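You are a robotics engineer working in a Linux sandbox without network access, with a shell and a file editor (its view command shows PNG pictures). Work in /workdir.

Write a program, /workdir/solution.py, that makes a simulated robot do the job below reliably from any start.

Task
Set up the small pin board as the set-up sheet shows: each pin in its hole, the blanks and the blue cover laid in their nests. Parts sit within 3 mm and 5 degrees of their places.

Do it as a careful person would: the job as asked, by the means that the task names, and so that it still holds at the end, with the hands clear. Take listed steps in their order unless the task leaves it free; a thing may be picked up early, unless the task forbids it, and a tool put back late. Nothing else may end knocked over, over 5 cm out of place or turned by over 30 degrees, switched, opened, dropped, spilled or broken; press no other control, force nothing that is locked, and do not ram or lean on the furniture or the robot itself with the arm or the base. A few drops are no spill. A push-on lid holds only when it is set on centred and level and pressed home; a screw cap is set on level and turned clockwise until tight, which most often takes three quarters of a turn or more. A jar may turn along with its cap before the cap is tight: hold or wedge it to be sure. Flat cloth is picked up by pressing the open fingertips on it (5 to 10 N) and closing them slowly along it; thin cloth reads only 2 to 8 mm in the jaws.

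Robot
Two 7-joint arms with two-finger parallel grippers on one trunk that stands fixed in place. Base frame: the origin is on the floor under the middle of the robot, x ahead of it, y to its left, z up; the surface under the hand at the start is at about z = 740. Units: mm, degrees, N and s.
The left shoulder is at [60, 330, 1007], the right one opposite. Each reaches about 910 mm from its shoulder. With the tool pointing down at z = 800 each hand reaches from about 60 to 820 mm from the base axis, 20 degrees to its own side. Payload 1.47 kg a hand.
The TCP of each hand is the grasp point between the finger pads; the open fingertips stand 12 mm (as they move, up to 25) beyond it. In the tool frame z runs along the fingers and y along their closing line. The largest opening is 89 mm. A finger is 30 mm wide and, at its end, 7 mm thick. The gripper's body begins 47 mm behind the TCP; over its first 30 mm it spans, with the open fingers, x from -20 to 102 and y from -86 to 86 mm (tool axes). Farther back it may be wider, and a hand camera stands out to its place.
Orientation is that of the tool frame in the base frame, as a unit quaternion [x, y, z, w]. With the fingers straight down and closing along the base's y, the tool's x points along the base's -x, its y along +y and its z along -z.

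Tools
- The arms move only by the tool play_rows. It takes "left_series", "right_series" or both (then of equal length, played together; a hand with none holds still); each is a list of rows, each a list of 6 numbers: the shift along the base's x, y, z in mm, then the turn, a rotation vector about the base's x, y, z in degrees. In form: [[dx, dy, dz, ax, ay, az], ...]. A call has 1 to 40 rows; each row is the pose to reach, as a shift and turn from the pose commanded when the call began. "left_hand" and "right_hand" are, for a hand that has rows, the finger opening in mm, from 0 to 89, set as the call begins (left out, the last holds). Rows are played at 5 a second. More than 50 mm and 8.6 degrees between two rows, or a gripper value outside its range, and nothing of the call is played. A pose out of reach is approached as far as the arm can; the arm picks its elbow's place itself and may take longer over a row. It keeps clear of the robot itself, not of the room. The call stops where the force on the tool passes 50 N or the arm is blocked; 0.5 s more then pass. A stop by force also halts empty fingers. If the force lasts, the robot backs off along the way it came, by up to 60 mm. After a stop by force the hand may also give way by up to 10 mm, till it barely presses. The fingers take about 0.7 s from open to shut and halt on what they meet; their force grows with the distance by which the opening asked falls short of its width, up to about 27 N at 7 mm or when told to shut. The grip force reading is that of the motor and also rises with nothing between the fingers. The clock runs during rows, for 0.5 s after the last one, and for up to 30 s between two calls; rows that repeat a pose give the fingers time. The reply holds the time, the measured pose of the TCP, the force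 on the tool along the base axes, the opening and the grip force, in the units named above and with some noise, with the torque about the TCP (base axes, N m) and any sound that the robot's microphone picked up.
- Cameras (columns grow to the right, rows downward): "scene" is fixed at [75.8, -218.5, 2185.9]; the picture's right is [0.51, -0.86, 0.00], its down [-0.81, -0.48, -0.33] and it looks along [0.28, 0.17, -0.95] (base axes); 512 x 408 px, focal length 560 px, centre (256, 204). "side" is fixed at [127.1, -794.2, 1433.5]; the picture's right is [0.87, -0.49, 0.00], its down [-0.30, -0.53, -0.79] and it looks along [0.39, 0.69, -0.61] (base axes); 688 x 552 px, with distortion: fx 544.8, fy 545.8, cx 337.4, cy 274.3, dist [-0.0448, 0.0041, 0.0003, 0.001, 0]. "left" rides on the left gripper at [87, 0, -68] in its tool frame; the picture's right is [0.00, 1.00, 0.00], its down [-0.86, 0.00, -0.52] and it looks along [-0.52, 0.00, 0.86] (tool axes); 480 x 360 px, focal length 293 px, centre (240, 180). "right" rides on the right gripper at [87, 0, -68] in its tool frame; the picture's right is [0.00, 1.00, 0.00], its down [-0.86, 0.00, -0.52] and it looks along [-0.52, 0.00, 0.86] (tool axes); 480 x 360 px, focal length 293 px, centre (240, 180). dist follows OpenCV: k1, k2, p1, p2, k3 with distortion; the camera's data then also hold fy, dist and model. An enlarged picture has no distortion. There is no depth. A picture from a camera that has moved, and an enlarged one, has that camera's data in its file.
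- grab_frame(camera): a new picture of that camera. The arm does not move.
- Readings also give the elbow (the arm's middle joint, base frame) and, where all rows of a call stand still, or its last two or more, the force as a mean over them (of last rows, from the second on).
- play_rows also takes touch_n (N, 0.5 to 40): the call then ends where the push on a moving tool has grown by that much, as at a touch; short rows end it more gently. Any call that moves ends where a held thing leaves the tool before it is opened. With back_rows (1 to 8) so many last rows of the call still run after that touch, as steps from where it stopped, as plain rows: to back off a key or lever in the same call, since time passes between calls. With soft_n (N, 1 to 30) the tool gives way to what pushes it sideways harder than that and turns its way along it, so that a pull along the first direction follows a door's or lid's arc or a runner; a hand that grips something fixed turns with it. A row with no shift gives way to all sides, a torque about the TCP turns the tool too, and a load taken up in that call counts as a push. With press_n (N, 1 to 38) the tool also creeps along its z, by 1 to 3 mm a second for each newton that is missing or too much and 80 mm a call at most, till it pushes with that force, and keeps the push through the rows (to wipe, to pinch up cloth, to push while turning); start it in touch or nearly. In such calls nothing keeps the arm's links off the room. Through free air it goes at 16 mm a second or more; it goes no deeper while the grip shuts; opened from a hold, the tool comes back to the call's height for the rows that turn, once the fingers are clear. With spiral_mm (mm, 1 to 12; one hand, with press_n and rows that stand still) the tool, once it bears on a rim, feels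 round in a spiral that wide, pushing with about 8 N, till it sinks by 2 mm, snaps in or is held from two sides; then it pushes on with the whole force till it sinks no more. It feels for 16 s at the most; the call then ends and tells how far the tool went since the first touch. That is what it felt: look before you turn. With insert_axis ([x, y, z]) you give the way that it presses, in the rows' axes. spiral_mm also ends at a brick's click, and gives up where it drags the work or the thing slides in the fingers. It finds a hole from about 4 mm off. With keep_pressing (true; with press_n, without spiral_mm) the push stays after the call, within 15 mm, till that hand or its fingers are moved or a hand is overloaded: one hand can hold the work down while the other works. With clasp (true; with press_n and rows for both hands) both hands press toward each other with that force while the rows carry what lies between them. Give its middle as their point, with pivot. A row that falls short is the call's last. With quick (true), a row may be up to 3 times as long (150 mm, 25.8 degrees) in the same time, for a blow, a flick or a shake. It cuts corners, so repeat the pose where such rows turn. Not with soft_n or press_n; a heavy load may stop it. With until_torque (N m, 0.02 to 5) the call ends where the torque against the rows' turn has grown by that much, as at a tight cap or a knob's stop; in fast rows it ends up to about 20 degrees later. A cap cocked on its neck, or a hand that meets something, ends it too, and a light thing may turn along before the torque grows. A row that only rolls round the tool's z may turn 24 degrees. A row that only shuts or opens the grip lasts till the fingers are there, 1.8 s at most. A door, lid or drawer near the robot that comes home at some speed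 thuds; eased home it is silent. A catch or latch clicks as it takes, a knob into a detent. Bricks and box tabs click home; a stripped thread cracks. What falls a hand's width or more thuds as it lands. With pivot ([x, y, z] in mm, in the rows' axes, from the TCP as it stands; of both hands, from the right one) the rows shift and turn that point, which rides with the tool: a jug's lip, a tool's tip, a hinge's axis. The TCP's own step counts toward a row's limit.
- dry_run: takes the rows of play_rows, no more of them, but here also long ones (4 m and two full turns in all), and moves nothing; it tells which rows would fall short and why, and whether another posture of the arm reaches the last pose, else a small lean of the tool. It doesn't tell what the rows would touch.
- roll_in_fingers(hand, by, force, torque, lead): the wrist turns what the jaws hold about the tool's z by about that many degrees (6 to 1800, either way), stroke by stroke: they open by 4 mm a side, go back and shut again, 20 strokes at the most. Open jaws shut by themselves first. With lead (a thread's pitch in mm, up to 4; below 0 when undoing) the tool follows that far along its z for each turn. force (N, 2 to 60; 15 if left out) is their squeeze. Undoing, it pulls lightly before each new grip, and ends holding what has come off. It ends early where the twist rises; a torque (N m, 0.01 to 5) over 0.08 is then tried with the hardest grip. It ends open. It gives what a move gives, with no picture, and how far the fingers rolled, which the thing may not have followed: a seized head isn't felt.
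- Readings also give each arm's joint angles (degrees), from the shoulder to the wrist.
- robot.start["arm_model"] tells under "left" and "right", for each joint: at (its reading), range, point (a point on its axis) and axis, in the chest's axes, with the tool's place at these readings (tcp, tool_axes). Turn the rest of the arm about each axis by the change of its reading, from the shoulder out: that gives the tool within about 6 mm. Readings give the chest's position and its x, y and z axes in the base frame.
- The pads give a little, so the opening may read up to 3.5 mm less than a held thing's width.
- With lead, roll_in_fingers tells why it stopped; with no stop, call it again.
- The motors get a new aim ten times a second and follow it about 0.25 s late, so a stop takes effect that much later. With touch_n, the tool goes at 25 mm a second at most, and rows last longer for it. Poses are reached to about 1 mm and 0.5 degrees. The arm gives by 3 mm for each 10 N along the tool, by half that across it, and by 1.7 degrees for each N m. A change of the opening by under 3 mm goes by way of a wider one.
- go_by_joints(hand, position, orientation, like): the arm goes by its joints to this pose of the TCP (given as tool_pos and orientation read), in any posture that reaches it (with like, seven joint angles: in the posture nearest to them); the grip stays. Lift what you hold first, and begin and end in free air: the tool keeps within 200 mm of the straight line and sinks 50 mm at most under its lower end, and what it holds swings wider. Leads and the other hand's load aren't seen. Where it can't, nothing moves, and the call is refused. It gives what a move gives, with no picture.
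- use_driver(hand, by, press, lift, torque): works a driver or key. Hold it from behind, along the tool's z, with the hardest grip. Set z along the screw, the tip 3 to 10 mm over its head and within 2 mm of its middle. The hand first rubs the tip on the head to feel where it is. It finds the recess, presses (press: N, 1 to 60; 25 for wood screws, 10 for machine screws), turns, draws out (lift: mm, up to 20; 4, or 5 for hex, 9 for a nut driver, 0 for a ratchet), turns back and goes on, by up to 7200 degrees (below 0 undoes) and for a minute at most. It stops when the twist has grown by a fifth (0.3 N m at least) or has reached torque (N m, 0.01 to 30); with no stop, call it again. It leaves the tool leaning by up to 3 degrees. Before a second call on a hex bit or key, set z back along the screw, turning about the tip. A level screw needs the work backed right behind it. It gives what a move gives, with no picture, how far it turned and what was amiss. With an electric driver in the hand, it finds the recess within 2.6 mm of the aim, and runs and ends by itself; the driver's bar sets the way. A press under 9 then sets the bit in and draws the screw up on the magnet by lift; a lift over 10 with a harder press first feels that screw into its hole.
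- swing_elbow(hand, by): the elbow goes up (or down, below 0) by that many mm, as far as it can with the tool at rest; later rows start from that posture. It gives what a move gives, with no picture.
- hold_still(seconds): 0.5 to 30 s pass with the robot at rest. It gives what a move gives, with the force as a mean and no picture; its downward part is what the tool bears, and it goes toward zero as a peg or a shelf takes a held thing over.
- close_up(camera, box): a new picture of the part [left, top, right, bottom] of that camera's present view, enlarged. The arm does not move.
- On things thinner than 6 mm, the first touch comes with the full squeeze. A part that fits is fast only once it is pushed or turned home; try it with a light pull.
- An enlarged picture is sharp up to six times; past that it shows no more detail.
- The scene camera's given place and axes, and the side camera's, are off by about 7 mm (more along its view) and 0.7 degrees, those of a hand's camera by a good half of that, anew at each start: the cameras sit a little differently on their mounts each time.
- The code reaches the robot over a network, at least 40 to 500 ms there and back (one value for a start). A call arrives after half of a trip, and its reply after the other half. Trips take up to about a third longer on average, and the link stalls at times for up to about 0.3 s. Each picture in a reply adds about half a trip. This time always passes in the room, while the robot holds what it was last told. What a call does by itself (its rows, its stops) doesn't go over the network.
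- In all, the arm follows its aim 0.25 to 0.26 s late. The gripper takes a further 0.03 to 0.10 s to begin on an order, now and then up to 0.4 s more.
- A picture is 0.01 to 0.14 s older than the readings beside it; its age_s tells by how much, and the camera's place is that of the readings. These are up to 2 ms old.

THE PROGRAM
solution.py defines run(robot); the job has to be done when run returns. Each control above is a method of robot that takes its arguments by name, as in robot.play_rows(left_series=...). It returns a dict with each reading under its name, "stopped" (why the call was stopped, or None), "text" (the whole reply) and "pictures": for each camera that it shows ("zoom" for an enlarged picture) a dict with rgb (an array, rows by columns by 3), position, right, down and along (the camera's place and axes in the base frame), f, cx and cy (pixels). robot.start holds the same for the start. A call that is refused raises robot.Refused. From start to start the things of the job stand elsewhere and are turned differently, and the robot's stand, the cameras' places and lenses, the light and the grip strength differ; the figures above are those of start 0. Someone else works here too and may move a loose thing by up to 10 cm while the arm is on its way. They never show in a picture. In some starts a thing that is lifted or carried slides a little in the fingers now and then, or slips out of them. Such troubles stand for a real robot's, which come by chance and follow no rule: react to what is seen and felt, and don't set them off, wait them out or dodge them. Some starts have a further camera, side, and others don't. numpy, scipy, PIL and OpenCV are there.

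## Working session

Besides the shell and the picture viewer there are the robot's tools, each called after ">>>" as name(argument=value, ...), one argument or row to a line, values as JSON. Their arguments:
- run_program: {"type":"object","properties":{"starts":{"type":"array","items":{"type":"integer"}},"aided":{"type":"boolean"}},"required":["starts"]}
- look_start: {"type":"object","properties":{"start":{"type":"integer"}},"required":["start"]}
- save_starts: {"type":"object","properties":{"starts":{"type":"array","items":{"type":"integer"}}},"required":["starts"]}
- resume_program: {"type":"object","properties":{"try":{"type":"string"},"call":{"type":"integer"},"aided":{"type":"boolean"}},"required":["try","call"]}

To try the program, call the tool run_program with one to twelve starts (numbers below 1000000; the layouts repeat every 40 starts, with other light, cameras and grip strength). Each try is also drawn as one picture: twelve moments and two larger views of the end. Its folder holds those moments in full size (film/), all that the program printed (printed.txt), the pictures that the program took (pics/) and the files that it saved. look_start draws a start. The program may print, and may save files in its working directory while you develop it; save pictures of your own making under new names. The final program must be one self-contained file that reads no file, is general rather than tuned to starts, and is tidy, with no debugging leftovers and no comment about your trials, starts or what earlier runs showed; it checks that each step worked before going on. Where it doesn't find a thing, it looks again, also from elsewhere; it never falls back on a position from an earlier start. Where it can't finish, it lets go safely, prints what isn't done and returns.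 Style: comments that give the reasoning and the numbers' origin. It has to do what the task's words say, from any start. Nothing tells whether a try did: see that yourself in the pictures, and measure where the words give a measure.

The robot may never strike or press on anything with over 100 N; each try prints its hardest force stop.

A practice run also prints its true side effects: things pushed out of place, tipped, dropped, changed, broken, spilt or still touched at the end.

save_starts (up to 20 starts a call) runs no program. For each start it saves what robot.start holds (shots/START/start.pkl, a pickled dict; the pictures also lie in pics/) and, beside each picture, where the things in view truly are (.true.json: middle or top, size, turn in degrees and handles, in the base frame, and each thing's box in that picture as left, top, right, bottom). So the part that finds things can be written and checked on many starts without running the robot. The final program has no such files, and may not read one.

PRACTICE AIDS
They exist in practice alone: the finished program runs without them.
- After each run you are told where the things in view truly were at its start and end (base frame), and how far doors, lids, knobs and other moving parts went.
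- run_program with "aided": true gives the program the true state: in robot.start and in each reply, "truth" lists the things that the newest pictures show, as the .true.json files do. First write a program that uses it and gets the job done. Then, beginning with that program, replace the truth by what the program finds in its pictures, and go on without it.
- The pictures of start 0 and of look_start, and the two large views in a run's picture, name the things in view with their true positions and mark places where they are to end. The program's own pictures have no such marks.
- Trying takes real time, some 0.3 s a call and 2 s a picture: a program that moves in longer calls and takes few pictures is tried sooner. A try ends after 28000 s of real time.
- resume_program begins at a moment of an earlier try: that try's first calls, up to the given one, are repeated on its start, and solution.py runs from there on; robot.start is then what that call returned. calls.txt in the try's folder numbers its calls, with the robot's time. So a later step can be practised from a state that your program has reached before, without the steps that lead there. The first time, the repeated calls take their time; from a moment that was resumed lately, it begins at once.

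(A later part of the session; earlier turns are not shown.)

```bash
cd /workdir && md5sum solution.py && wc -l solution.py && cat tmp/cov2.py
```

```text
96047dd4fa51e05258371753d2639cd6  solution.py
1733 solution.py
# cov2.py run : clean runs - the cover's offset, from the last four pictures, each placed by the board's holes alone (PnP)
exec(open('/workdir/tmp/off.py').read())
import json
ims=[]
for d in sorted(glob.glob(f'/workdir/runs/{sys.argv[1]}_start*')):
    if 'The board is set up' not in open(d+'/printed.txt').read(): continue
    fs=sorted(glob.glob(d+'/pics/*.png'),key=lambda f:int(os.path.basename(f).split('_')[0]))[-4:]
    V=[]
    for f in fs:
        j=json.load(open(f[:-4]+'.json')); j['rgb']=cv2.imread(f)[:,:,::-1].copy()
        cam=Pose(np.array(j['position']),turn(turn_of(np.column_stack([j['right'],j['down'],j['along']]))))
        a=FakeArm(); a.mount=Pose(np.array([86.5,0,-67.4]),turn(turn_of(np.array([[0,1,0],[-.857,0,-.515],[-.515,0,.857]]).T))); a.pose=cam@a.mount.inverse(); a.opening=0; a.cast=np.ones(3)
        V.append(View(j,a))
    bp=(np.mean([v.tool.p for v in V],axis=0)-[-30,25 if 'left' in fs[0] else -25,0]); b=Pose.flat(*(bp[:2]/25).round()*25,BOARD_Z,-90)
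    P=b.out(np.array(list(HOLES.values()))+UP*(BORE_Z-BOARD_Z))
    for v in V:
        px=hole_spots(v)
        for lim in (12,6,2):
            g=np.linalg.norm(v.on_level(px,BORE_Z)[:,None]-P,axis=2); k=g.min(1)<lim; t0=v.tool
            def f(x):
                v.tool=t0@Pose(x[:3],turn(x[3:]/10)); return (v.project(P[g.argmin(1)[k]])-px[k]).ravel()
            r=least_squares(f,np.zeros(6),loss='soft_l1',f_scale=.4); f(r.x)
        v.arm.cast=colour_cast([v],b)
    due=Pose.flat(b.p[0]-64,b.p[1]+97,778,-90)
    t=locate(V,COVER,due); print(d.split('start')[1],b.p[:2],(t.pose.p-due.p).round(1),round(t.pose.yaw+90,1),round(t.merit,2))
    ims.append(label(draw(best_view(V,due.p),COVER,due,half=75,size=260),d.split('start')[1]))
tile(ims,4)
```

```bash
cd /workdir && sed -n 1,140p solution.py
```

```text
"""Set up the small pin board as its set-up sheet shows.

The board's grid of holes serves as the ruler: it calibrates both hand cameras.
Every part is then found by matching its known outline to the edges in several
pictures, is looked at again just before it is gripped, is measured in the
fingers before it is set down, and is checked where it lies.

Units are mm, degrees and N, in the robot's base frame unless said otherwise.
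"""
from contextlib import suppress
from dataclasses import dataclass
from functools import cached_property, lru_cache, partial
from itertools import islice, product

import cv2
import numpy as np
from scipy.ndimage import maximum_filter
from scipy.optimize import least_squares
from scipy.spatial.transform import Rotation

# ---------------------------------------------------------------------------
# The job
# ---------------------------------------------------------------------------

# Heights and sizes of the bench and its parts, measured on them.
TABLE_Z, BOARD_Z = 740.0, 760.0                  # the pin block and the blanks' ribs are as high as the board
PITCH, COLUMNS, ROWS = 32.0, "ABCDEFGHIJK", 7
PIN_LENGTH, PIN_RADIUS = 63.0, 8.0
SPIGOT_LENGTH, SPIGOT_RADIUS = 14.0, 5.0         # the narrow end, which goes in the hole
SEAT_Z = BOARD_Z - SPIGOT_LENGTH                 # the tip of a pin that is home
SAFE_Z = 828.0                                   # 19 mm over the seated pins, the tallest things
PAD_HALF_WIDTH = 15.3

UP = np.array([0.0, 0.0, 1.0])


class Failed(Exception):
    """A step did not work out: why, and which things are not as they seemed."""

    def __init__(self, why, *mistaken):
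        super().__init__(why)
        self.mistaken = mistaken


# ---------------------------------------------------------------------------
# Geometry
# ---------------------------------------------------------------------------

def unit(v):
    return v / np.maximum(np.linalg.norm(v, axis=-1, keepdims=True), 1e-9)


def wrap(angle, period=360.0):
    return (angle + period / 2) % period - period / 2


def bearing(v):
    return float(np.degrees(np.arctan2(v[1], v[0])))


def heading(angle):
    return np.array([np.cos(np.radians(angle)), np.sin(np.radians(angle)), 0.0])


def turn(rotvec):
    return Rotation.from_rotvec(rotvec, degrees=True).as_matrix()


def turn_of(matrix):
    return Rotation.from_matrix(matrix).as_rotvec(degrees=True)


def swing(a, b):
    """Rotation vector of the shortest turn from direction a to direction b."""
    normal = np.cross(a, b)
    return unit(normal) * np.degrees(np.arctan2(np.linalg.norm(normal), a @ b))


@dataclass(frozen=True, eq=False)
class Pose:
    """A frame: its origin p and its axes, the columns of R."""
    p: np.ndarray
    R: np.ndarray

    @staticmethod
    def flat(x, y, z, yaw=0.0):
        return Pose(np.array([x, y, z], float), turn(UP * yaw))

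    def __matmul__(self, other):
        return Pose(self.out(other.p), self.R @ other.R)

    def inverse(self):
        return Pose(-self.p @ self.R, self.R.T)

    def out(self, points):
        return np.asarray(points, float) @ self.R.T + self.p

    def into(self, points):
        return (np.asarray(points, float) - self.p) @ self.R

    def shifted(self, by):
        return Pose(self.p + by, self.R)

    @property
    def axis(self):
        return self.R[:, 2]

    @property
    def yaw(self):
        return bearing(self.R[:, 0])

    @property
    def tilt(self):
        return float(np.degrees(np.arccos(np.clip(self.axis[2], -1, 1))))


def pointing_down(yaw, lean=0.0):
    """Tool axes with the camera on the side 'yaw' and the fingers leaning to that side."""
    return turn(UP * yaw) @ np.diag([1.0, -1.0, -1.0]) @ turn([0.0, lean, 0.0])


def hole_on_board(name):
    """A hole such as 'B7' in the board's frame: x from A to K, y from 1 to 7, 0 in the middle."""
    return PITCH * np.array([COLUMNS.index(name[0]) - len(COLUMNS) // 2,
                             int(name[1]) - 1 - ROWS // 2, 0.0])


HOLES = {f"{c}{r}": hole_on_board(f"{c}{r}") for c in COLUMNS for r in range(1, ROWS + 1)}


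def tip_reach(opening):
    """How far the fingertips stand beyond the TCP; they move on an arc (measured by touch)."""
    return float(np.interp(opening, [0, 16, 30, 40, 48, 56, 70, 80, 89],
                           [24.8, 25.3, 24.9, 24.1, 23.1, 21.8, 18.6, 15.5, 12.0]))


@lru_cache
def finger_boxes(opening):
    """Both fingers as boxes (low corner, high corner) in the tool frame, from their outline."""
    y, z = opening / 2, tip_reach(opening)
```

>>> run_program(
  starts=[276,273,270,281,282,284,285,287,290,294,298,301],
)

```text
start 276: the program ran to its end; ended at 1515 s after 729 calls; force stops 1, the hardest at 50 N; side effects: none; picture: runs/037_start276/film.png
truly, at the start (base frame, mm): nest pin middle [658.0, 28.0, 771.0], turned -14.0 degrees; nest pin middle [417.0, -1.0, 748.0], turned 73.0 degrees; nest pin middle [398.0, -98.0, 771.0], turned 10.0 degrees; nest pin middle [576.0, 238.0, 771.0], turned -149.0 degrees; nest pin middle [438.0, 315.0, 771.0], turned -162.0 degrees; nest pin middle [501.0, 331.0, 771.0], turned -96.0 degrees; nest pin middle [521.0, 242.0, 771.0], turned -66.0 degrees; nest pin middle [482.0, 246.0, 748.0], turned -2.0 degrees; nest pin middle [479.0, -40.0, 778.0], turned -130.0 degrees; nest pin middle [370.0, 181.0, 771.0], turned 14.0 degrees; nest pin middle [585.0, 32.0, 771.0], turned -152.0 degrees; strip blank middle [471.0, -550.0, 761.0], turned -71.0 degrees; strip blank middle [622.0, -499.0, 761.0], turned -71.0 degrees; notched blank middle [547.0, -525.0, 761.0], turned -71.0 degrees; notched blank middle [698.0, -473.0, 761.0], turned -71.0 degrees; pierced blank middle [697.0, 165.0, 761.0], turned -92.0 degrees
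truly, at the end (base frame, mm): nest pin middle [511.0, -328.0, 778.0], turned -21.0 degrees; nest pin middle [639.0, -40.0, 778.0], turned 86.0 degrees; nest pin middle [639.0, -232.0, 778.0], turned 10.0 degrees; nest pin middle [511.0, -40.0, 778.0], turned -166.0 degrees; nest pin middle [543.0, -72.0, 778.0], turned 168.0 degrees; nest pin middle [671.0, -136.0, 778.0], turned -169.0 degrees; nest pin middle [543.0, -136.0, 778.0], turned -57.0 degrees; nest pin middle [671.0, -72.0, 778.0], turned -33.0 degrees; nest pin middle [671.0, -264.0, 778.0], turned -136.0 degrees; nest pin middle [671.0, -328.0, 778.0], turned 14.0 degrees; nest pin middle [511.0, -232.0, 778.0], turned -124.0 degrees; strip blank middle [609.0, -113.0, 763.0], turned 85.0 degrees; strip blank middle [639.0, -109.0, 761.0], turned 90.0 degrees; notched blank middle [639.0, -294.0, 763.0], turned -90.0 degrees; notched blank middle [638.0, -292.0, 761.0], turned -90.0 degrees; pierced blank middle [510.0, -280.0, 761.0], turned -90.0 degrees
Looking again: the pin slipped out of the fingers
Looking again: the blue cover slipped out of the fingers
The board is set up.

start 273: the program ran to its end; ended at 979 s after 556 calls; force stops 0; side effects: none; picture: runs/037_start273/film.png
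truly, at the start (base frame, mm): nest pin middle [470.0, 282.0, 771.0], turned -88.0 degrees; nest pin middle [369.0, -124.0, 771.0], turned -180.0 degrees; nest pin middle [362.0, -205.0, 771.0], turned 170.0 degrees; nest pin middle [694.0, 146.0, 771.0], turned 80.0 degrees; nest pin middle [679.0, -7.0, 771.0], turned 163.0 degrees; nest pin middle [535.0, 207.0, 771.0], turned 118.0 degrees; nest pin middle [328.0, 149.0, 771.0], turned -73.0 degrees; nest pin middle [676.0, -148.0, 771.0], turned -68.0 degrees; nest pin middle [581.0, 262.0, 771.0], turned 43.0 degrees; nest pin middle [329.0, -68.0, 771.0], turned -32.0 degrees; nest pin middle [355.0, -6.0, 771.0], turned 99.0 degrees; strip blank middle [345.0, -485.0, 761.0], turned -92.0 degrees; strip blank middle [505.0, -490.0, 761.0], turned -92.0 degrees; notched blank middle [425.0, -488.0, 761.0], turned -92.0 degrees; notched blank middle [585.0, -493.0, 761.0], turned -92.0 degrees; pierced blank middle [630.0, 120.0, 761.0], turned -90.0 degrees
truly, at the end (base frame, mm): nest pin middle [621.0, -137.0, 778.0], turned -79.0 degrees; nest pin middle [589.0, -232.0, 778.0], turned -179.0 degrees; nest pin middle [621.0, -328.0, 778.0], turned 165.0 degrees; nest pin middle [589.0, -40.0, 778.0], turned 86.0 degrees; nest pin middle [493.0, -72.0, 778.0], turned 157.0 degrees; nest pin middle [461.0, -40.0, 778.0], turned 88.0 degrees; nest pin middle [461.0, -328.0, 778.0], turned -73.0 degrees; nest pin middle [493.0, -136.0, 778.0], turned -68.0 degrees; nest pin middle [621.0, -72.0, 778.0], turned 43.0 degrees; nest pin middle [621.0, -264.0, 778.0], turned -31.0 degrees; nest pin middle [461.0, -232.0, 778.0], turned 100.0 degrees; strip blank middle [588.0, -108.0, 763.0], turned -90.0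 degrees; strip blank middle [589.0, -108.0, 761.0], turned 90.0 degrees; notched blank middle [589.0, -292.0, 763.0], turned -90.0 degrees; notched blank middle [589.0, -293.0, 761.0], turned -90.0 degrees; pierced blank middle [461.0, -281.0, 761.0], turned -90.0 degrees
Looking again: the pin slipped out of the fingers
The board is set up.

start 270: the program ran to its end; ended at 925 s after 512 calls; force stops 0; side effects: none; picture: runs/037_start270/film.png
truly, at the start (base frame, mm): nest pin middle [342.0, 265.0, 771.0], turned -144.0 degrees; nest pin middle [422.0, 247.0, 748.0], turned -2.0 degrees; nest pin middle [541.0, 43.0, 771.0], turned -159.0 degrees; nest pin middle [558.0, 244.0, 771.0], turned -36.0 degrees; nest pin middle [680.0, 15.0, 771.0], turned 29.0 degrees; nest pin middle [328.0, 184.0, 771.0], turned 28.0 degrees; nest pin middle [322.0, 72.0, 771.0], turned -30.0 degrees; nest pin middle [310.0, 134.0, 771.0], turned 167.0 degrees; nest pin middle [621.0, 67.0, 771.0], turned 176.0 degrees; nest pin middle [348.0, -37.0, 771.0], turned 14.0 degrees; nest pin middle [337.0, -239.0, 771.0], turned 131.0 degrees; strip blank middle [421.0, -487.0, 761.0], turned -114.0 degrees; strip blank middle [567.0, -552.0, 761.0], turned -114.0 degrees; notched blank middle [494.0, -520.0, 761.0], turned -114.0 degrees; notched blank middle [640.0, -584.0, 761.0], turned -114.0 degrees; pierced blank middle [622.0, 170.0, 761.0], turned -97.0 degrees
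truly, at the end (base frame, mm): nest pin middle [493.0, -72.0, 778.0], turned -165.0 degrees; nest pin middle [589.0, -40.0, 778.0], turned -79.0 degrees; nest pin middle [493.0, -136.0, 778.0], turned -166.0 degrees; nest pin middle [621.0, -72.0, 778.0], turned -42.0 degrees; nest pin middle [621.0, -136.0, 778.0], turned 30.0 degrees; nest pin middle [461.0, -328.0, 778.0], turned 29.0 degrees; nest pin middle [621.0, -328.0, 778.0], turned -23.0 degrees; nest pin middle [461.0, -232.0, 778.0], turned 161.0 degrees; nest pin middle [461.0, -40.0, 778.0], turned 167.0 degrees; nest pin middle [621.0, -264.0, 778.0], turned 20.0 degrees; nest pin middle [589.0, -232.0, 778.0], turned 139.0 degrees; strip blank middle [588.0, -108.0, 761.0], turned -90.0 degrees; strip blank middle [588.0, -108.0, 763.0], turned -90.0 degrees; notched blank middle [589.0, -293.0, 761.0], turned -90.0 degrees; notched blank middle [588.0, -292.0, 763.0], turned -90.0 degrees; pierced blank middle [462.0, -281.0, 761.0], turned -90.0 degrees
The board is set up.

start 281: the program ran to its end; ended at 948 s after 493 calls; force stops 0; side effects: none; picture: runs/037_start281/film.png
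truly, at the start (base frame, mm): nest pin middle [368.0, 496.0, 771.0], turned 56.0 degrees; nest pin middle [218.0, 300.0, 771.0], turned 29.0 degrees; nest pin middle [536.0, 393.0, 771.0], turned 73.0 degrees; nest pin middle [254.0, 64.0, 771.0], turned -153.0 degrees; nest pin middle [235.0, 144.0, 771.0], turned 53.0 degrees; nest pin middle [537.0, 333.0, 771.0], turned 91.0 degrees; nest pin middle [434.0, 178.0, 771.0], turned 171.0 degrees; nest pin middle [336.0, 171.0, 767.0], turned 10.0 degrees; nest pin middle [611.0, 335.0, 771.0], turned -1.0 degrees; nest pin middle [509.0, 201.0, 771.0], turned 44.0 degrees; nest pin middle [285.0, 118.0, 771.0], turned -112.0 degrees; strip blank middle [332.0, -411.0, 761.0], turned -72.0 degrees; strip blank middle [484.0, -363.0, 761.0], turned -72.0 degrees; notched blank middle [408.0, -387.0, 761.0], turned -72.0 degrees; notched blank middle [560.0, -338.0, 761.0], turned -72.0 degrees; pierced blank middle [574.0, 228.0, 761.0], turned -86.0 degrees
truly, at the end (base frame, mm): nest pin middle [521.0, 78.0, 778.0], turned 62.0 degrees; nest pin middle [361.0, -178.0, 778.0], turned 35.0 degrees; nest pin middle [521.0, 14.0, 778.0], turned 70.0 degrees; nest pin middle [489.0, -82.0, 778.0], turned -147.0 degrees; nest pin middle [521.0, -178.0, 778.0], turned 47.0 degrees; nest pin middle [393.0, 78.0, 778.0], turned 80.0 degrees; nest pin middle [361.0, -82.0, 778.0], turned 171.0 degrees; nest pin middle [489.0, 110.0, 778.0], turned 33.0 degrees; nest pin middle [361.0, 110.0, 778.0], turned -20.0 degrees; nest pin middle [393.0, 14.0, 778.0], turned 44.0 degrees; nest pin middle [521.0, -114.0, 778.0], turned -107.0 degrees; strip blank middle [489.0, 41.0, 763.0], turned 90.0 degrees; strip blank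 middle [489.0, 41.0, 761.0], turned 89.0 degrees; notched blank middle [489.0, -142.0, 763.0], turned -90.0 degrees; notched blank middle [488.0, -143.0, 761.0], turned -90.0 degrees; pierced blank middle [361.0, -131.0, 761.0], turned -90.0 degrees
The board is set up.

start 282: the program ran to its end; ended at 891 s after 499 calls; force stops 0; side effects: none; picture: runs/037_start282/film.png
truly, at the start (base frame, mm): nest pin middle [368.0, 32.0, 771.0], turned -168.0 degrees; nest pin middle [404.0, 58.0, 771.0], turned -94.0 degrees; nest pin middle [521.0, 258.0, 771.0], turned -84.0 degrees; nest pin middle [696.0, -29.0, 771.0], turned 111.0 degrees; nest pin middle [389.0, -97.0, 771.0], turned 80.0 degrees; nest pin middle [334.0, -16.0, 771.0], turned 148.0 degrees; nest pin middle [619.0, 291.0, 771.0], turned 82.0 degrees; nest pin middle [385.0, -159.0, 771.0], turned 50.0 degrees; nest pin middle [344.0, -63.0, 771.0], turned 5.0 degrees; nest pin middle [425.0, 308.0, 771.0], turned 175.0 degrees; nest pin middle [387.0, 326.0, 771.0], turned -5.0 degrees; strip blank middle [357.0, -473.0, 761.0], turned -76.0 degrees; strip blank middle [512.0, -435.0, 761.0], turned -76.0 degrees; notched blank middle [435.0, -454.0, 761.0], turned -76.0 degrees; notched blank middle [590.0, -416.0, 761.0], turned -76.0 degrees; pierced blank middle [639.0, 153.0, 761.0], turned -91.0 degrees
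truly, at the end (base frame, mm): nest pin middle [461.0, -278.0, 778.0], turned -162.0 degrees; nest pin middle [493.0, -86.0, 778.0], turned -99.0 degrees; nest pin middle [621.0, -22.0, 778.0], turned -77.0 degrees; nest pin middle [493.0, -22.0, 778.0], turned 95.0 degrees; nest pin middle [621.0, -278.0, 778.0], turned 74.0 degrees; nest pin middle [461.0, -182.0, 778.0], turned 154.0 degrees; nest pin middle [589.0, 10.0, 778.0], turned 75.0 degrees; nest pin middle [589.0, -182.0, 778.0], turned 56.0 degrees; nest pin middle [621.0, -214.0, 778.0], turned 11.0 degrees; nest pin middle [621.0, -86.0, 778.0], turned 175.0 degrees; nest pin middle [461.0, 11.0, 778.0], turned -20.0 degrees; strip blank middle [589.0, -59.0, 763.0], turned 90.0 degrees; strip blank middle [589.0, -59.0, 761.0], turned 90.0 degrees; notched blank middle [589.0, -242.0, 763.0], turned -90.0 degrees; notched blank middle [588.0, -243.0, 761.0], turned -90.0 degrees; pierced blank middle [461.0, -230.0, 761.0], turned -90.0 degrees
The board is set up.

start 284: the program ran to its end; ended at 1101 s after 499 calls; force stops 0; side effects: none; picture: runs/037_start284/film.png
truly, at the start (base frame, mm): nest pin middle [579.0, 266.0, 771.0], turned -88.0 degrees; nest pin middle [510.0, 356.0, 771.0], turned -155.0 degrees; nest pin middle [362.0, 348.0, 771.0], turned -139.0 degrees; nest pin middle [362.0, -195.0, 771.0], turned 24.0 degrees; nest pin middle [389.0, -15.0, 771.0], turned 56.0 degrees; nest pin middle [663.0, 192.0, 771.0], turned 170.0 degrees; nest pin middle [640.0, 263.0, 771.0], turned 58.0 degrees; nest pin middle [427.0, 315.0, 771.0], turned 85.0 degrees; nest pin middle [527.0, 125.0, 771.0], turned 99.0 degrees; nest pin middle [530.0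, 312.0, 771.0], turned 138.0 degrees; nest pin middle [660.0, 13.0, 771.0], turned 3.0 degrees; strip blank middle [370.0, -399.0, 761.0], turned -108.0 degrees; strip blank middle [522.0, -448.0, 761.0], turned -108.0 degrees; notched blank middle [446.0, -423.0, 761.0], turned -108.0 degrees; notched blank middle [598.0, -473.0, 761.0], turned -108.0 degrees; pierced blank middle [593.0, 161.0, 761.0], turned -88.0 degrees
truly, at the end (base frame, mm): nest pin middle [493.0, -22.0, 778.0], turned -118.0 degrees; nest pin middle [621.0, -22.0, 778.0], turned -148.0 degrees; nest pin middle [493.0, -86.0, 778.0], turned -132.0 degrees; nest pin middle [589.0, -182.0, 778.0], turned 29.0 degrees; nest pin middle [621.0, -214.0, 778.0], turned 51.0 degrees; nest pin middle [621.0, -86.0, 778.0], turned 164.0 degrees; nest pin middle [589.0, 10.0, 778.0], turned 52.0 degrees; nest pin middle [461.0, -278.0, 778.0], turned 47.0 degrees; nest pin middle [621.0, -278.0, 778.0], turned 104.0 degrees; nest pin middle [461.0, 11.0, 778.0], turned 120.0 degrees; nest pin middle [461.0, -182.0, 778.0], turned 9.0 degrees; strip blank middle [589.0, -59.0, 763.0], turned -91.0 degrees; strip blank middle [589.0, -59.0, 761.0], turned -90.0 degrees; notched blank middle [589.0, -242.0, 763.0], turned -90.0 degrees; notched blank middle [588.0, -243.0, 761.0], turned -91.0 degrees; pierced blank middle [461.0, -230.0, 761.0], turned -89.0 degrees
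The board is set up.

start 285: the program ran to its end; ended at 963 s after 541 calls; force stops 0; side effects: none; picture: runs/037_start285/film.png
truly, at the start (base frame, mm): nest pin middle [283.0, 415.0, 771.0], turned -167.0 degrees; nest pin middle [475.0, 179.0, 771.0], turned -26.0 degrees; nest pin middle [292.0, -43.0, 771.0], turned -21.0 degrees; nest pin middle [280.0, 136.0, 771.0], turned 18.0 degrees; nest pin middle [447.0, 409.0, 771.0], turned 169.0 degrees; nest pin middle [639.0, 119.0, 771.0], turned -123.0 degrees; nest pin middle [324.0, 142.0, 771.0], turned -93.0 degrees; nest pin middle [338.0, -14.0, 771.0], turned -48.0 degrees; nest pin middle [636.0, 160.0, 771.0], turned 4.0 degrees; nest pin middle [549.0, 156.0, 771.0], turned -41.0 degrees; nest pin middle [651.0, 287.0, 771.0], turned -7.0 degrees; strip blank middle [338.0, -401.0, 761.0], turned -98.0 degrees; strip blank middle [496.0, -424.0, 761.0], turned -98.0 degrees; notched blank middle [417.0, -413.0, 761.0], turned -98.0 degrees; notched blank middle [575.0, -436.0, 761.0], turned -98.0 degrees; pierced blank middle [566.0, 251.0, 761.0], turned -89.0 degrees
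truly, at the end (base frame, mm): nest pin middle [571.0, 14.0, 778.0], turned -132.0 degrees; nest pin middle [411.0, -178.0, 778.0], turned -20.0 degrees; nest pin middle [539.0, -82.0, 778.0], turned -15.0 degrees; nest pin middle [571.0, -178.0, 778.0], turned 16.0 degrees; nest pin middle [571.0, 78.0, 778.0], turned 169.0 degrees; nest pin middle [443.0, 78.0, 778.0], turned -161.0 degrees; nest pin middle [411.0, -82.0, 778.0], turned -90.0 degrees; nest pin middle [571.0, -114.0, 778.0], turned -43.0 degrees; nest pin middle [411.0, 111.0, 778.0], turned -33.0 degrees; nest pin middle [443.0, 14.0, 778.0], turned -48.0 degrees; nest pin middle [539.0, 110.0, 778.0], turned -13.0 degrees; strip blank middle [539.0, 41.0, 763.0], turned -90.0 degrees; strip blank middle [539.0, 41.0, 761.0], turned -90.0 degrees; notched blank middle [538.0, -143.0, 763.0], turned -90.0 degrees; notched blank middle [539.0, -143.0, 761.0], turned -90.0 degrees; pierced blank middle [412.0, -130.0, 761.0], turned -90.0 degrees
Looking again: the pin slipped out of the fingers
The board is set up.

start 287: the program ran to its end; ended at 1973 s after 1117 calls; force stops 0; side effects: none; picture: runs/037_start287/film.png
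truly, at the start (base frame, mm): nest pin middle [610.0, 393.0, 771.0], turned -106.0 degrees; nest pin middle [337.0, 465.0, 771.0], turned 30.0 degrees; nest pin middle [214.0, 19.0, 771.0], turned 41.0 degrees; nest pin middle [616.0, 249.0, 771.0], turned 168.0 degrees; nest pin middle [424.0, 189.0, 771.0], turned -133.0 degrees; nest pin middle [229.0, 253.0, 771.0], turned -31.0 degrees; nest pin middle [599.0, 206.0, 771.0], turned 85.0 degrees; nest pin middle [244.0, 151.0, 771.0], turned 17.0 degrees; nest pin middle [359.0, 145.0, 767.0], turned 37.0 degrees; nest pin middle [460.0, 191.0, 771.0], turned 16.0 degrees; nest pin middle [261.0, 70.0, 771.0], turned -35.0 degrees; strip blank middle [311.0, -414.0, 761.0], turned -83.0 degrees; strip blank middle [470.0, -393.0, 761.0], turned -83.0 degrees; notched blank middle [390.0, -403.0, 761.0], turned -83.0 degrees; notched blank middle [549.0, -382.0, 761.0], turned -83.0 degrees; pierced blank middle [530.0, 270.0, 761.0], turned -90.0 degrees
truly, at the end (base frame, mm): nest pin middle [521.0, 78.0, 778.0], turned -151.0 degrees; nest pin middle [521.0, 14.0, 778.0], turned 23.0 degrees; nest pin middle [489.0, -82.0, 778.0], turned 38.0 degrees; nest pin middle [361.0, 110.0, 778.0], turned 137.0 degrees; nest pin middle [361.0, -178.0, 778.0], turned -133.0 degrees; nest pin middle [361.0, -82.0, 778.0], turned -38.0 degrees; nest pin middle [393.0, 78.0, 778.0], turned 33.0 degrees; nest pin middle [521.0, -178.0, 778.0], turned 12.0 degrees; nest pin middle [489.0, 110.0, 778.0], turned 123.0 degrees; nest pin middle [393.0, 14.0, 778.0], turned 12.0 degrees; nest pin middle [521.0, -114.0, 778.0], turned -34.0 degrees; strip blank middle [489.0, 42.0, 763.0], turned 91.0 degrees; strip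 blank middle [489.0, 42.0, 761.0], turned 89.0 degrees; notched blank middle [489.0, -142.0, 763.0], turned -90.0 degrees; notched blank middle [489.0, -143.0, 761.0], turned -89.0 degrees; pierced blank middle [462.0, 17.0, 765.0], turned -101.0 degrees
Looking again: the pierced blank slipped out of the fingers
Looking again: no way found to place the pierced blank
Looking again: no way found to place the pierced blank
Looking again: the strip blank is not where it was
Looking again: no way found to place the second strip blank
Looking again: no way found to place the second strip blank
Looking again: no way found to place the second strip blank
Looking again: no way found to place the second strip blank
Looking again: no way found to place the second strip blank
Looking again: no way found to place the second strip blank
Looking again: no way found to place the second strip blank
Looking again: no way found to place the second strip blank
Looking again: no way found to place the second strip blank
Looking again: no way found to place the second strip blank
Looking again: no way found to place the second strip blank
Looking again: no way found to place the second strip blank
Looking again: no way found to place the second strip blank
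Not done: second strip blank, pierced blank, blue cover

start 290: the program ran to its end; ended at 1099 s after 535 calls; force stops 0; side effects: none; picture: runs/037_start290/film.png
truly, at the start (base frame, mm): nest pin middle [360.0, -47.0, 771.0], turned -128.0 degrees; nest pin middle [346.0, -88.0, 771.0], turned 65.0 degrees; nest pin middle [337.0, 9.0, 771.0], turned -71.0 degrees; nest pin middle [561.0, 106.0, 771.0], turned -116.0 degrees; nest pin middle [319.0, 95.0, 771.0], turned 55.0 degrees; nest pin middle [314.0, 306.0, 771.0], turned -175.0 degrees; nest pin middle [358.0, -146.0, 771.0], turned -145.0 degrees; nest pin middle [418.0, 352.0, 771.0], turned 130.0 degrees; nest pin middle [683.0, 36.0, 748.0], turned 114.0 degrees; nest pin middle [630.0, 105.0, 771.0], turned -138.0 degrees; nest pin middle [399.0, 52.0, 771.0], turned 122.0 degrees; strip blank middle [355.0, -405.0, 761.0], turned -93.0 degrees; strip blank middle [514.0, -414.0, 761.0], turned -93.0 degrees; notched blank middle [434.0, -410.0, 761.0], turned -93.0 degrees; notched blank middle [594.0, -418.0, 761.0], turned -93.0 degrees; pierced blank middle [642.0, 205.0, 761.0], turned -75.0 degrees
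truly, at the end (base frame, mm): nest pin middle [621.0, -278.0, 778.0], turned -133.0 degrees; nest pin middle [621.0, -214.0, 778.0], turned 72.0 degrees; nest pin middle [461.0, -182.0, 778.0], turned -66.0 degrees; nest pin middle [494.0, -22.0, 778.0], turned -141.0 degrees; nest pin middle [461.0, -278.0, 778.0], turned 49.0 degrees; nest pin middle [461.0, 11.0, 778.0], turned 168.0 degrees; nest pin middle [589.0, -182.0, 778.0], turned -152.0 degrees; nest pin middle [621.0, -22.0, 778.0], turned 130.0 degrees; nest pin middle [589.0, 10.0, 778.0], turned -104.0 degrees; nest pin middle [621.0, -86.0, 778.0], turned -174.0 degrees; nest pin middle [493.0, -86.0, 778.0], turned 116.0 degrees; strip blank middle [588.0, -60.0, 763.0], turned -91.0 degrees; strip blank middle [588.0, -60.0, 761.0], turned -91.0 degrees; notched blank middle [589.0, -243.0, 763.0], turned -90.0 degrees; notched blank middle [588.0, -243.0, 761.0], turned -90.0 degrees; pierced blank middle [462.0, -230.0, 761.0], turned -90.0 degrees
The board is set up.

start 294: the program ran to its end; ended at 1009 s after 536 calls; force stops 0; side effects: none; picture: runs/037_start294/film.png
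truly, at the start (base frame, mm): nest pin middle [404.0, 417.0, 771.0], turned 79.0 degrees; nest pin middle [564.0, 351.0, 771.0], turned -170.0 degrees; nest pin middle [366.0, -48.0, 748.0], turned -91.0 degrees; nest pin middle [355.0, 130.0, 771.0], turned 86.0 degrees; nest pin middle [672.0, 373.0, 771.0], turned 121.0 degrees; nest pin middle [598.0, 440.0, 771.0], turned 173.0 degrees; nest pin middle [322.0, 233.0, 771.0], turned 143.0 degrees; nest pin middle [356.0, 96.0, 771.0], turned 87.0 degrees; nest pin middle [675.0, 152.0, 771.0], turned -51.0 degrees; nest pin middle [337.0, 53.0, 771.0], turned 115.0 degrees; nest pin middle [361.0, 482.0, 771.0], turned -99.0 degrees; strip blank middle [362.0, -396.0, 761.0], turned -80.0 degrees; strip blank middle [520.0, -368.0, 761.0], turned -80.0 degrees; notched blank middle [441.0, -382.0, 761.0], turned -80.0 degrees; notched blank middle [599.0, -354.0, 761.0], turned -80.0 degrees; pierced blank middle [641.0, 267.0, 761.0], turned -100.0 degrees
truly, at the end (base frame, mm): nest pin middle [493.0, 14.0, 778.0], turned 85.0 degrees; nest pin middle [493.0, 78.0, 778.0], turned 153.0 degrees; nest pin middle [589.0, 110.0, 778.0], turned 87.0 degrees; nest pin middle [621.0, -178.0, 778.0], turned 87.0 degrees; nest pin middle [621.0, 14.0, 778.0], turned 126.0 degrees; nest pin middle [621.0, 78.0, 778.0], turned 166.0 degrees; nest pin middle [461.0, -82.0, 778.0], turned 143.0 degrees; nest pin middle [621.0, -114.0, 778.0], turned 87.0 degrees; nest pin middle [461.0, -178.0, 778.0], turned -93.0 degrees; nest pin middle [589.0, -82.0, 778.0], turned 108.0 degrees; nest pin middle [461.0, 111.0, 778.0], turned -123.0 degrees; strip blank middle [589.0, 41.0, 763.0], turned -90.0 degrees;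 strip blank middle [589.0, 41.0, 761.0], turned 90.0 degrees; notched blank middle [589.0, -143.0, 763.0], turned -90.0 degrees; notched blank middle [589.0, -143.0, 761.0], turned -90.0 degrees; pierced blank middle [462.0, -131.0, 761.0], turned -90.0 degrees
Looking again: the pin slipped out of the fingers
The board is set up.

start 298: the program ran to its end; ended at 1036 s after 510 calls; force stops 0; side effects: none; picture: runs/037_start298/film.png
truly, at the start (base frame, mm): nest pin middle [643.0, 62.0, 771.0], turned 167.0 degrees; nest pin middle [395.0, 16.0, 771.0], turned 28.0 degrees; nest pin middle [398.0, -80.0, 771.0], turned 61.0 degrees; nest pin middle [475.0, 335.0, 771.0], turned 153.0 degrees; nest pin middle [386.0, -38.0, 771.0], turned 23.0 degrees; nest pin middle [364.0, 197.0, 771.0], turned 96.0 degrees; nest pin middle [736.0, 11.0, 771.0], turned -28.0 degrees; nest pin middle [607.0, 76.0, 771.0], turned 101.0 degrees; nest pin middle [603.0, 303.0, 771.0], turned -98.0 degrees; nest pin middle [421.0, 118.0, 778.0], turned -32.0 degrees; nest pin middle [643.0, 265.0, 771.0], turned 75.0 degrees; strip blank middle [409.0, -455.0, 761.0], turned -99.0 degrees; strip blank middle [567.0, -480.0, 761.0], turned -99.0 degrees; notched blank middle [488.0, -467.0, 761.0], turned -99.0 degrees; notched blank middle [646.0, -492.0, 761.0], turned -99.0 degrees; pierced blank middle [711.0, 188.0, 761.0], turned -92.0 degrees
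truly, at the end (base frame, mm): nest pin middle [543.0, -22.0, 778.0], turned 171.0 degrees; nest pin middle [671.0, -278.0, 778.0], turned 28.0 degrees; nest pin middle [639.0, -182.0, 778.0], turned 55.0 degrees; nest pin middle [671.0, -86.0, 778.0], turned 168.0 degrees; nest pin middle [671.0, -214.0, 778.0], turned 16.0 degrees; nest pin middle [511.0, -278.0, 778.0], turned 89.0 degrees; nest pin middle [511.0, 11.0, 778.0], turned -34.0 degrees; nest pin middle [543.0, -86.0, 778.0], turned 96.0 degrees; nest pin middle [639.0, 10.0, 778.0], turned -103.0 degrees; nest pin middle [511.0, -182.0, 778.0], turned -38.0 degrees; nest pin middle [671.0, -22.0, 778.0], turned 75.0 degrees; strip blank middle [638.0, -60.0, 763.0], turned -90.0 degrees; strip blank middle [639.0, -59.0, 761.0], turned -90.0 degrees; notched blank middle [638.0, -242.0, 763.0], turned -90.0 degrees; notched blank middle [638.0, -243.0, 761.0], turned -89.0 degrees; pierced blank middle [511.0, -230.0, 761.0], turned -90.0 degrees
The board is set up.

start 301: the program ran to its end; ended at 955 s after 507 calls; force stops 0; side effects: none; picture: runs/037_start301/film.png
truly, at the start (base frame, mm): nest pin middle [275.0, 315.0, 771.0], turned 4.0 degrees; nest pin middle [353.0, 296.0, 771.0], turned -142.0 degrees; nest pin middle [289.0, -152.0, 771.0], turned 92.0 degrees; nest pin middle [308.0, 315.0, 771.0], turned -78.0 degrees; nest pin middle [291.0, 278.0, 771.0], turned -135.0 degrees; nest pin middle [299.0, -28.0, 771.0], turned 81.0 degrees; nest pin middle [338.0, -39.0, 771.0], turned -170.0 degrees; nest pin middle [302.0, 44.0, 771.0], turned -128.0 degrees; nest pin middle [478.0, 201.0, 748.0], turned 87.0 degrees; nest pin middle [311.0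, -76.0, 771.0], turned 171.0 degrees; nest pin middle [663.0, -102.0, 771.0], turned 180.0 degrees; strip blank middle [321.0, -464.0, 761.0], turned -110.0 degrees; strip blank middle [471.0, -519.0, 761.0], turned -110.0 degrees; notched blank middle [396.0, -492.0, 761.0], turned -110.0 degrees; notched blank middle [546.0, -547.0, 761.0], turned -110.0 degrees; pierced blank middle [585.0, 118.0, 761.0], turned -114.0 degrees
truly, at the end (base frame, mm): nest pin middle [411.0, 10.0, 778.0], turned 3.0 degrees; nest pin middle [571.0, -22.0, 778.0], turned -143.0 degrees; nest pin middle [539.0, -182.0, 778.0], turned 87.0 degrees; nest pin middle [571.0, -86.0, 778.0], turned -85.0 degrees; nest pin middle [443.0, -22.0, 778.0], turned -135.0 degrees; nest pin middle [571.0, -278.0, 778.0], turned 76.0 degrees; nest pin middle [411.0, -182.0, 778.0], turned -164.0 degrees; nest pin middle [411.0, -278.0, 778.0], turned -148.0 degrees; nest pin middle [539.0, 10.0, 778.0], turned 85.0 degrees; nest pin middle [571.0, -214.0, 778.0], turned 177.0 degrees; nest pin middle [443.0, -86.0, 778.0], turned 180.0 degrees; strip blank middle [539.0, -59.0, 761.0], turned -90.0 degrees; strip blank middle [539.0, -58.0, 763.0], turned -90.0 degrees; notched blank middle [539.0, -243.0, 761.0], turned -90.0 degrees; notched blank middle [538.0, -242.0, 763.0], turned -90.0 degrees; pierced blank middle [411.0, -231.0, 761.0], turned 90.0 degrees
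The board is set up.
```

```bash
cd /workdir && cp solution.py tmp/solution_037.py && rm -rf tmp/src_ctx9 && cp -r src tmp/src_ctx9 && wc -l src/*.py && ls runs/037_start276 runs/037_start276/film && cat runs/037_start276/printed.txt && wc -l runs/037_start276/calls.txt && grep -n -i "stop\|force" runs/037_start276/calls.txt | head -40
```

```text
  152 src/10_base.py
   88 src/20_view.py
   93 src/30_board.py
  146 src/40_shapes.py
  350 src/50_find.py
  203 src/60_arm.py
  277 src/70_plan.py
  424 src/80_job.py
 1733 total
runs/037_start276:
calls.txt
film
film.png
pics
printed.txt
solution.py

runs/037_start276/film:
00_0s.png
01_37s.png
02_86s.png
03_150s.png
04_218s.png
05_348s.png
06_495s.png
07_755s.png
08_898s.png
09_1057s.png
10_1303s.png
11_1515s.png
Looking again: the pin slipped out of the fingers
Looking again: the blue cover slipped out of the fingers
The board is set up.
729 runs/037_start276/calls.txt
```

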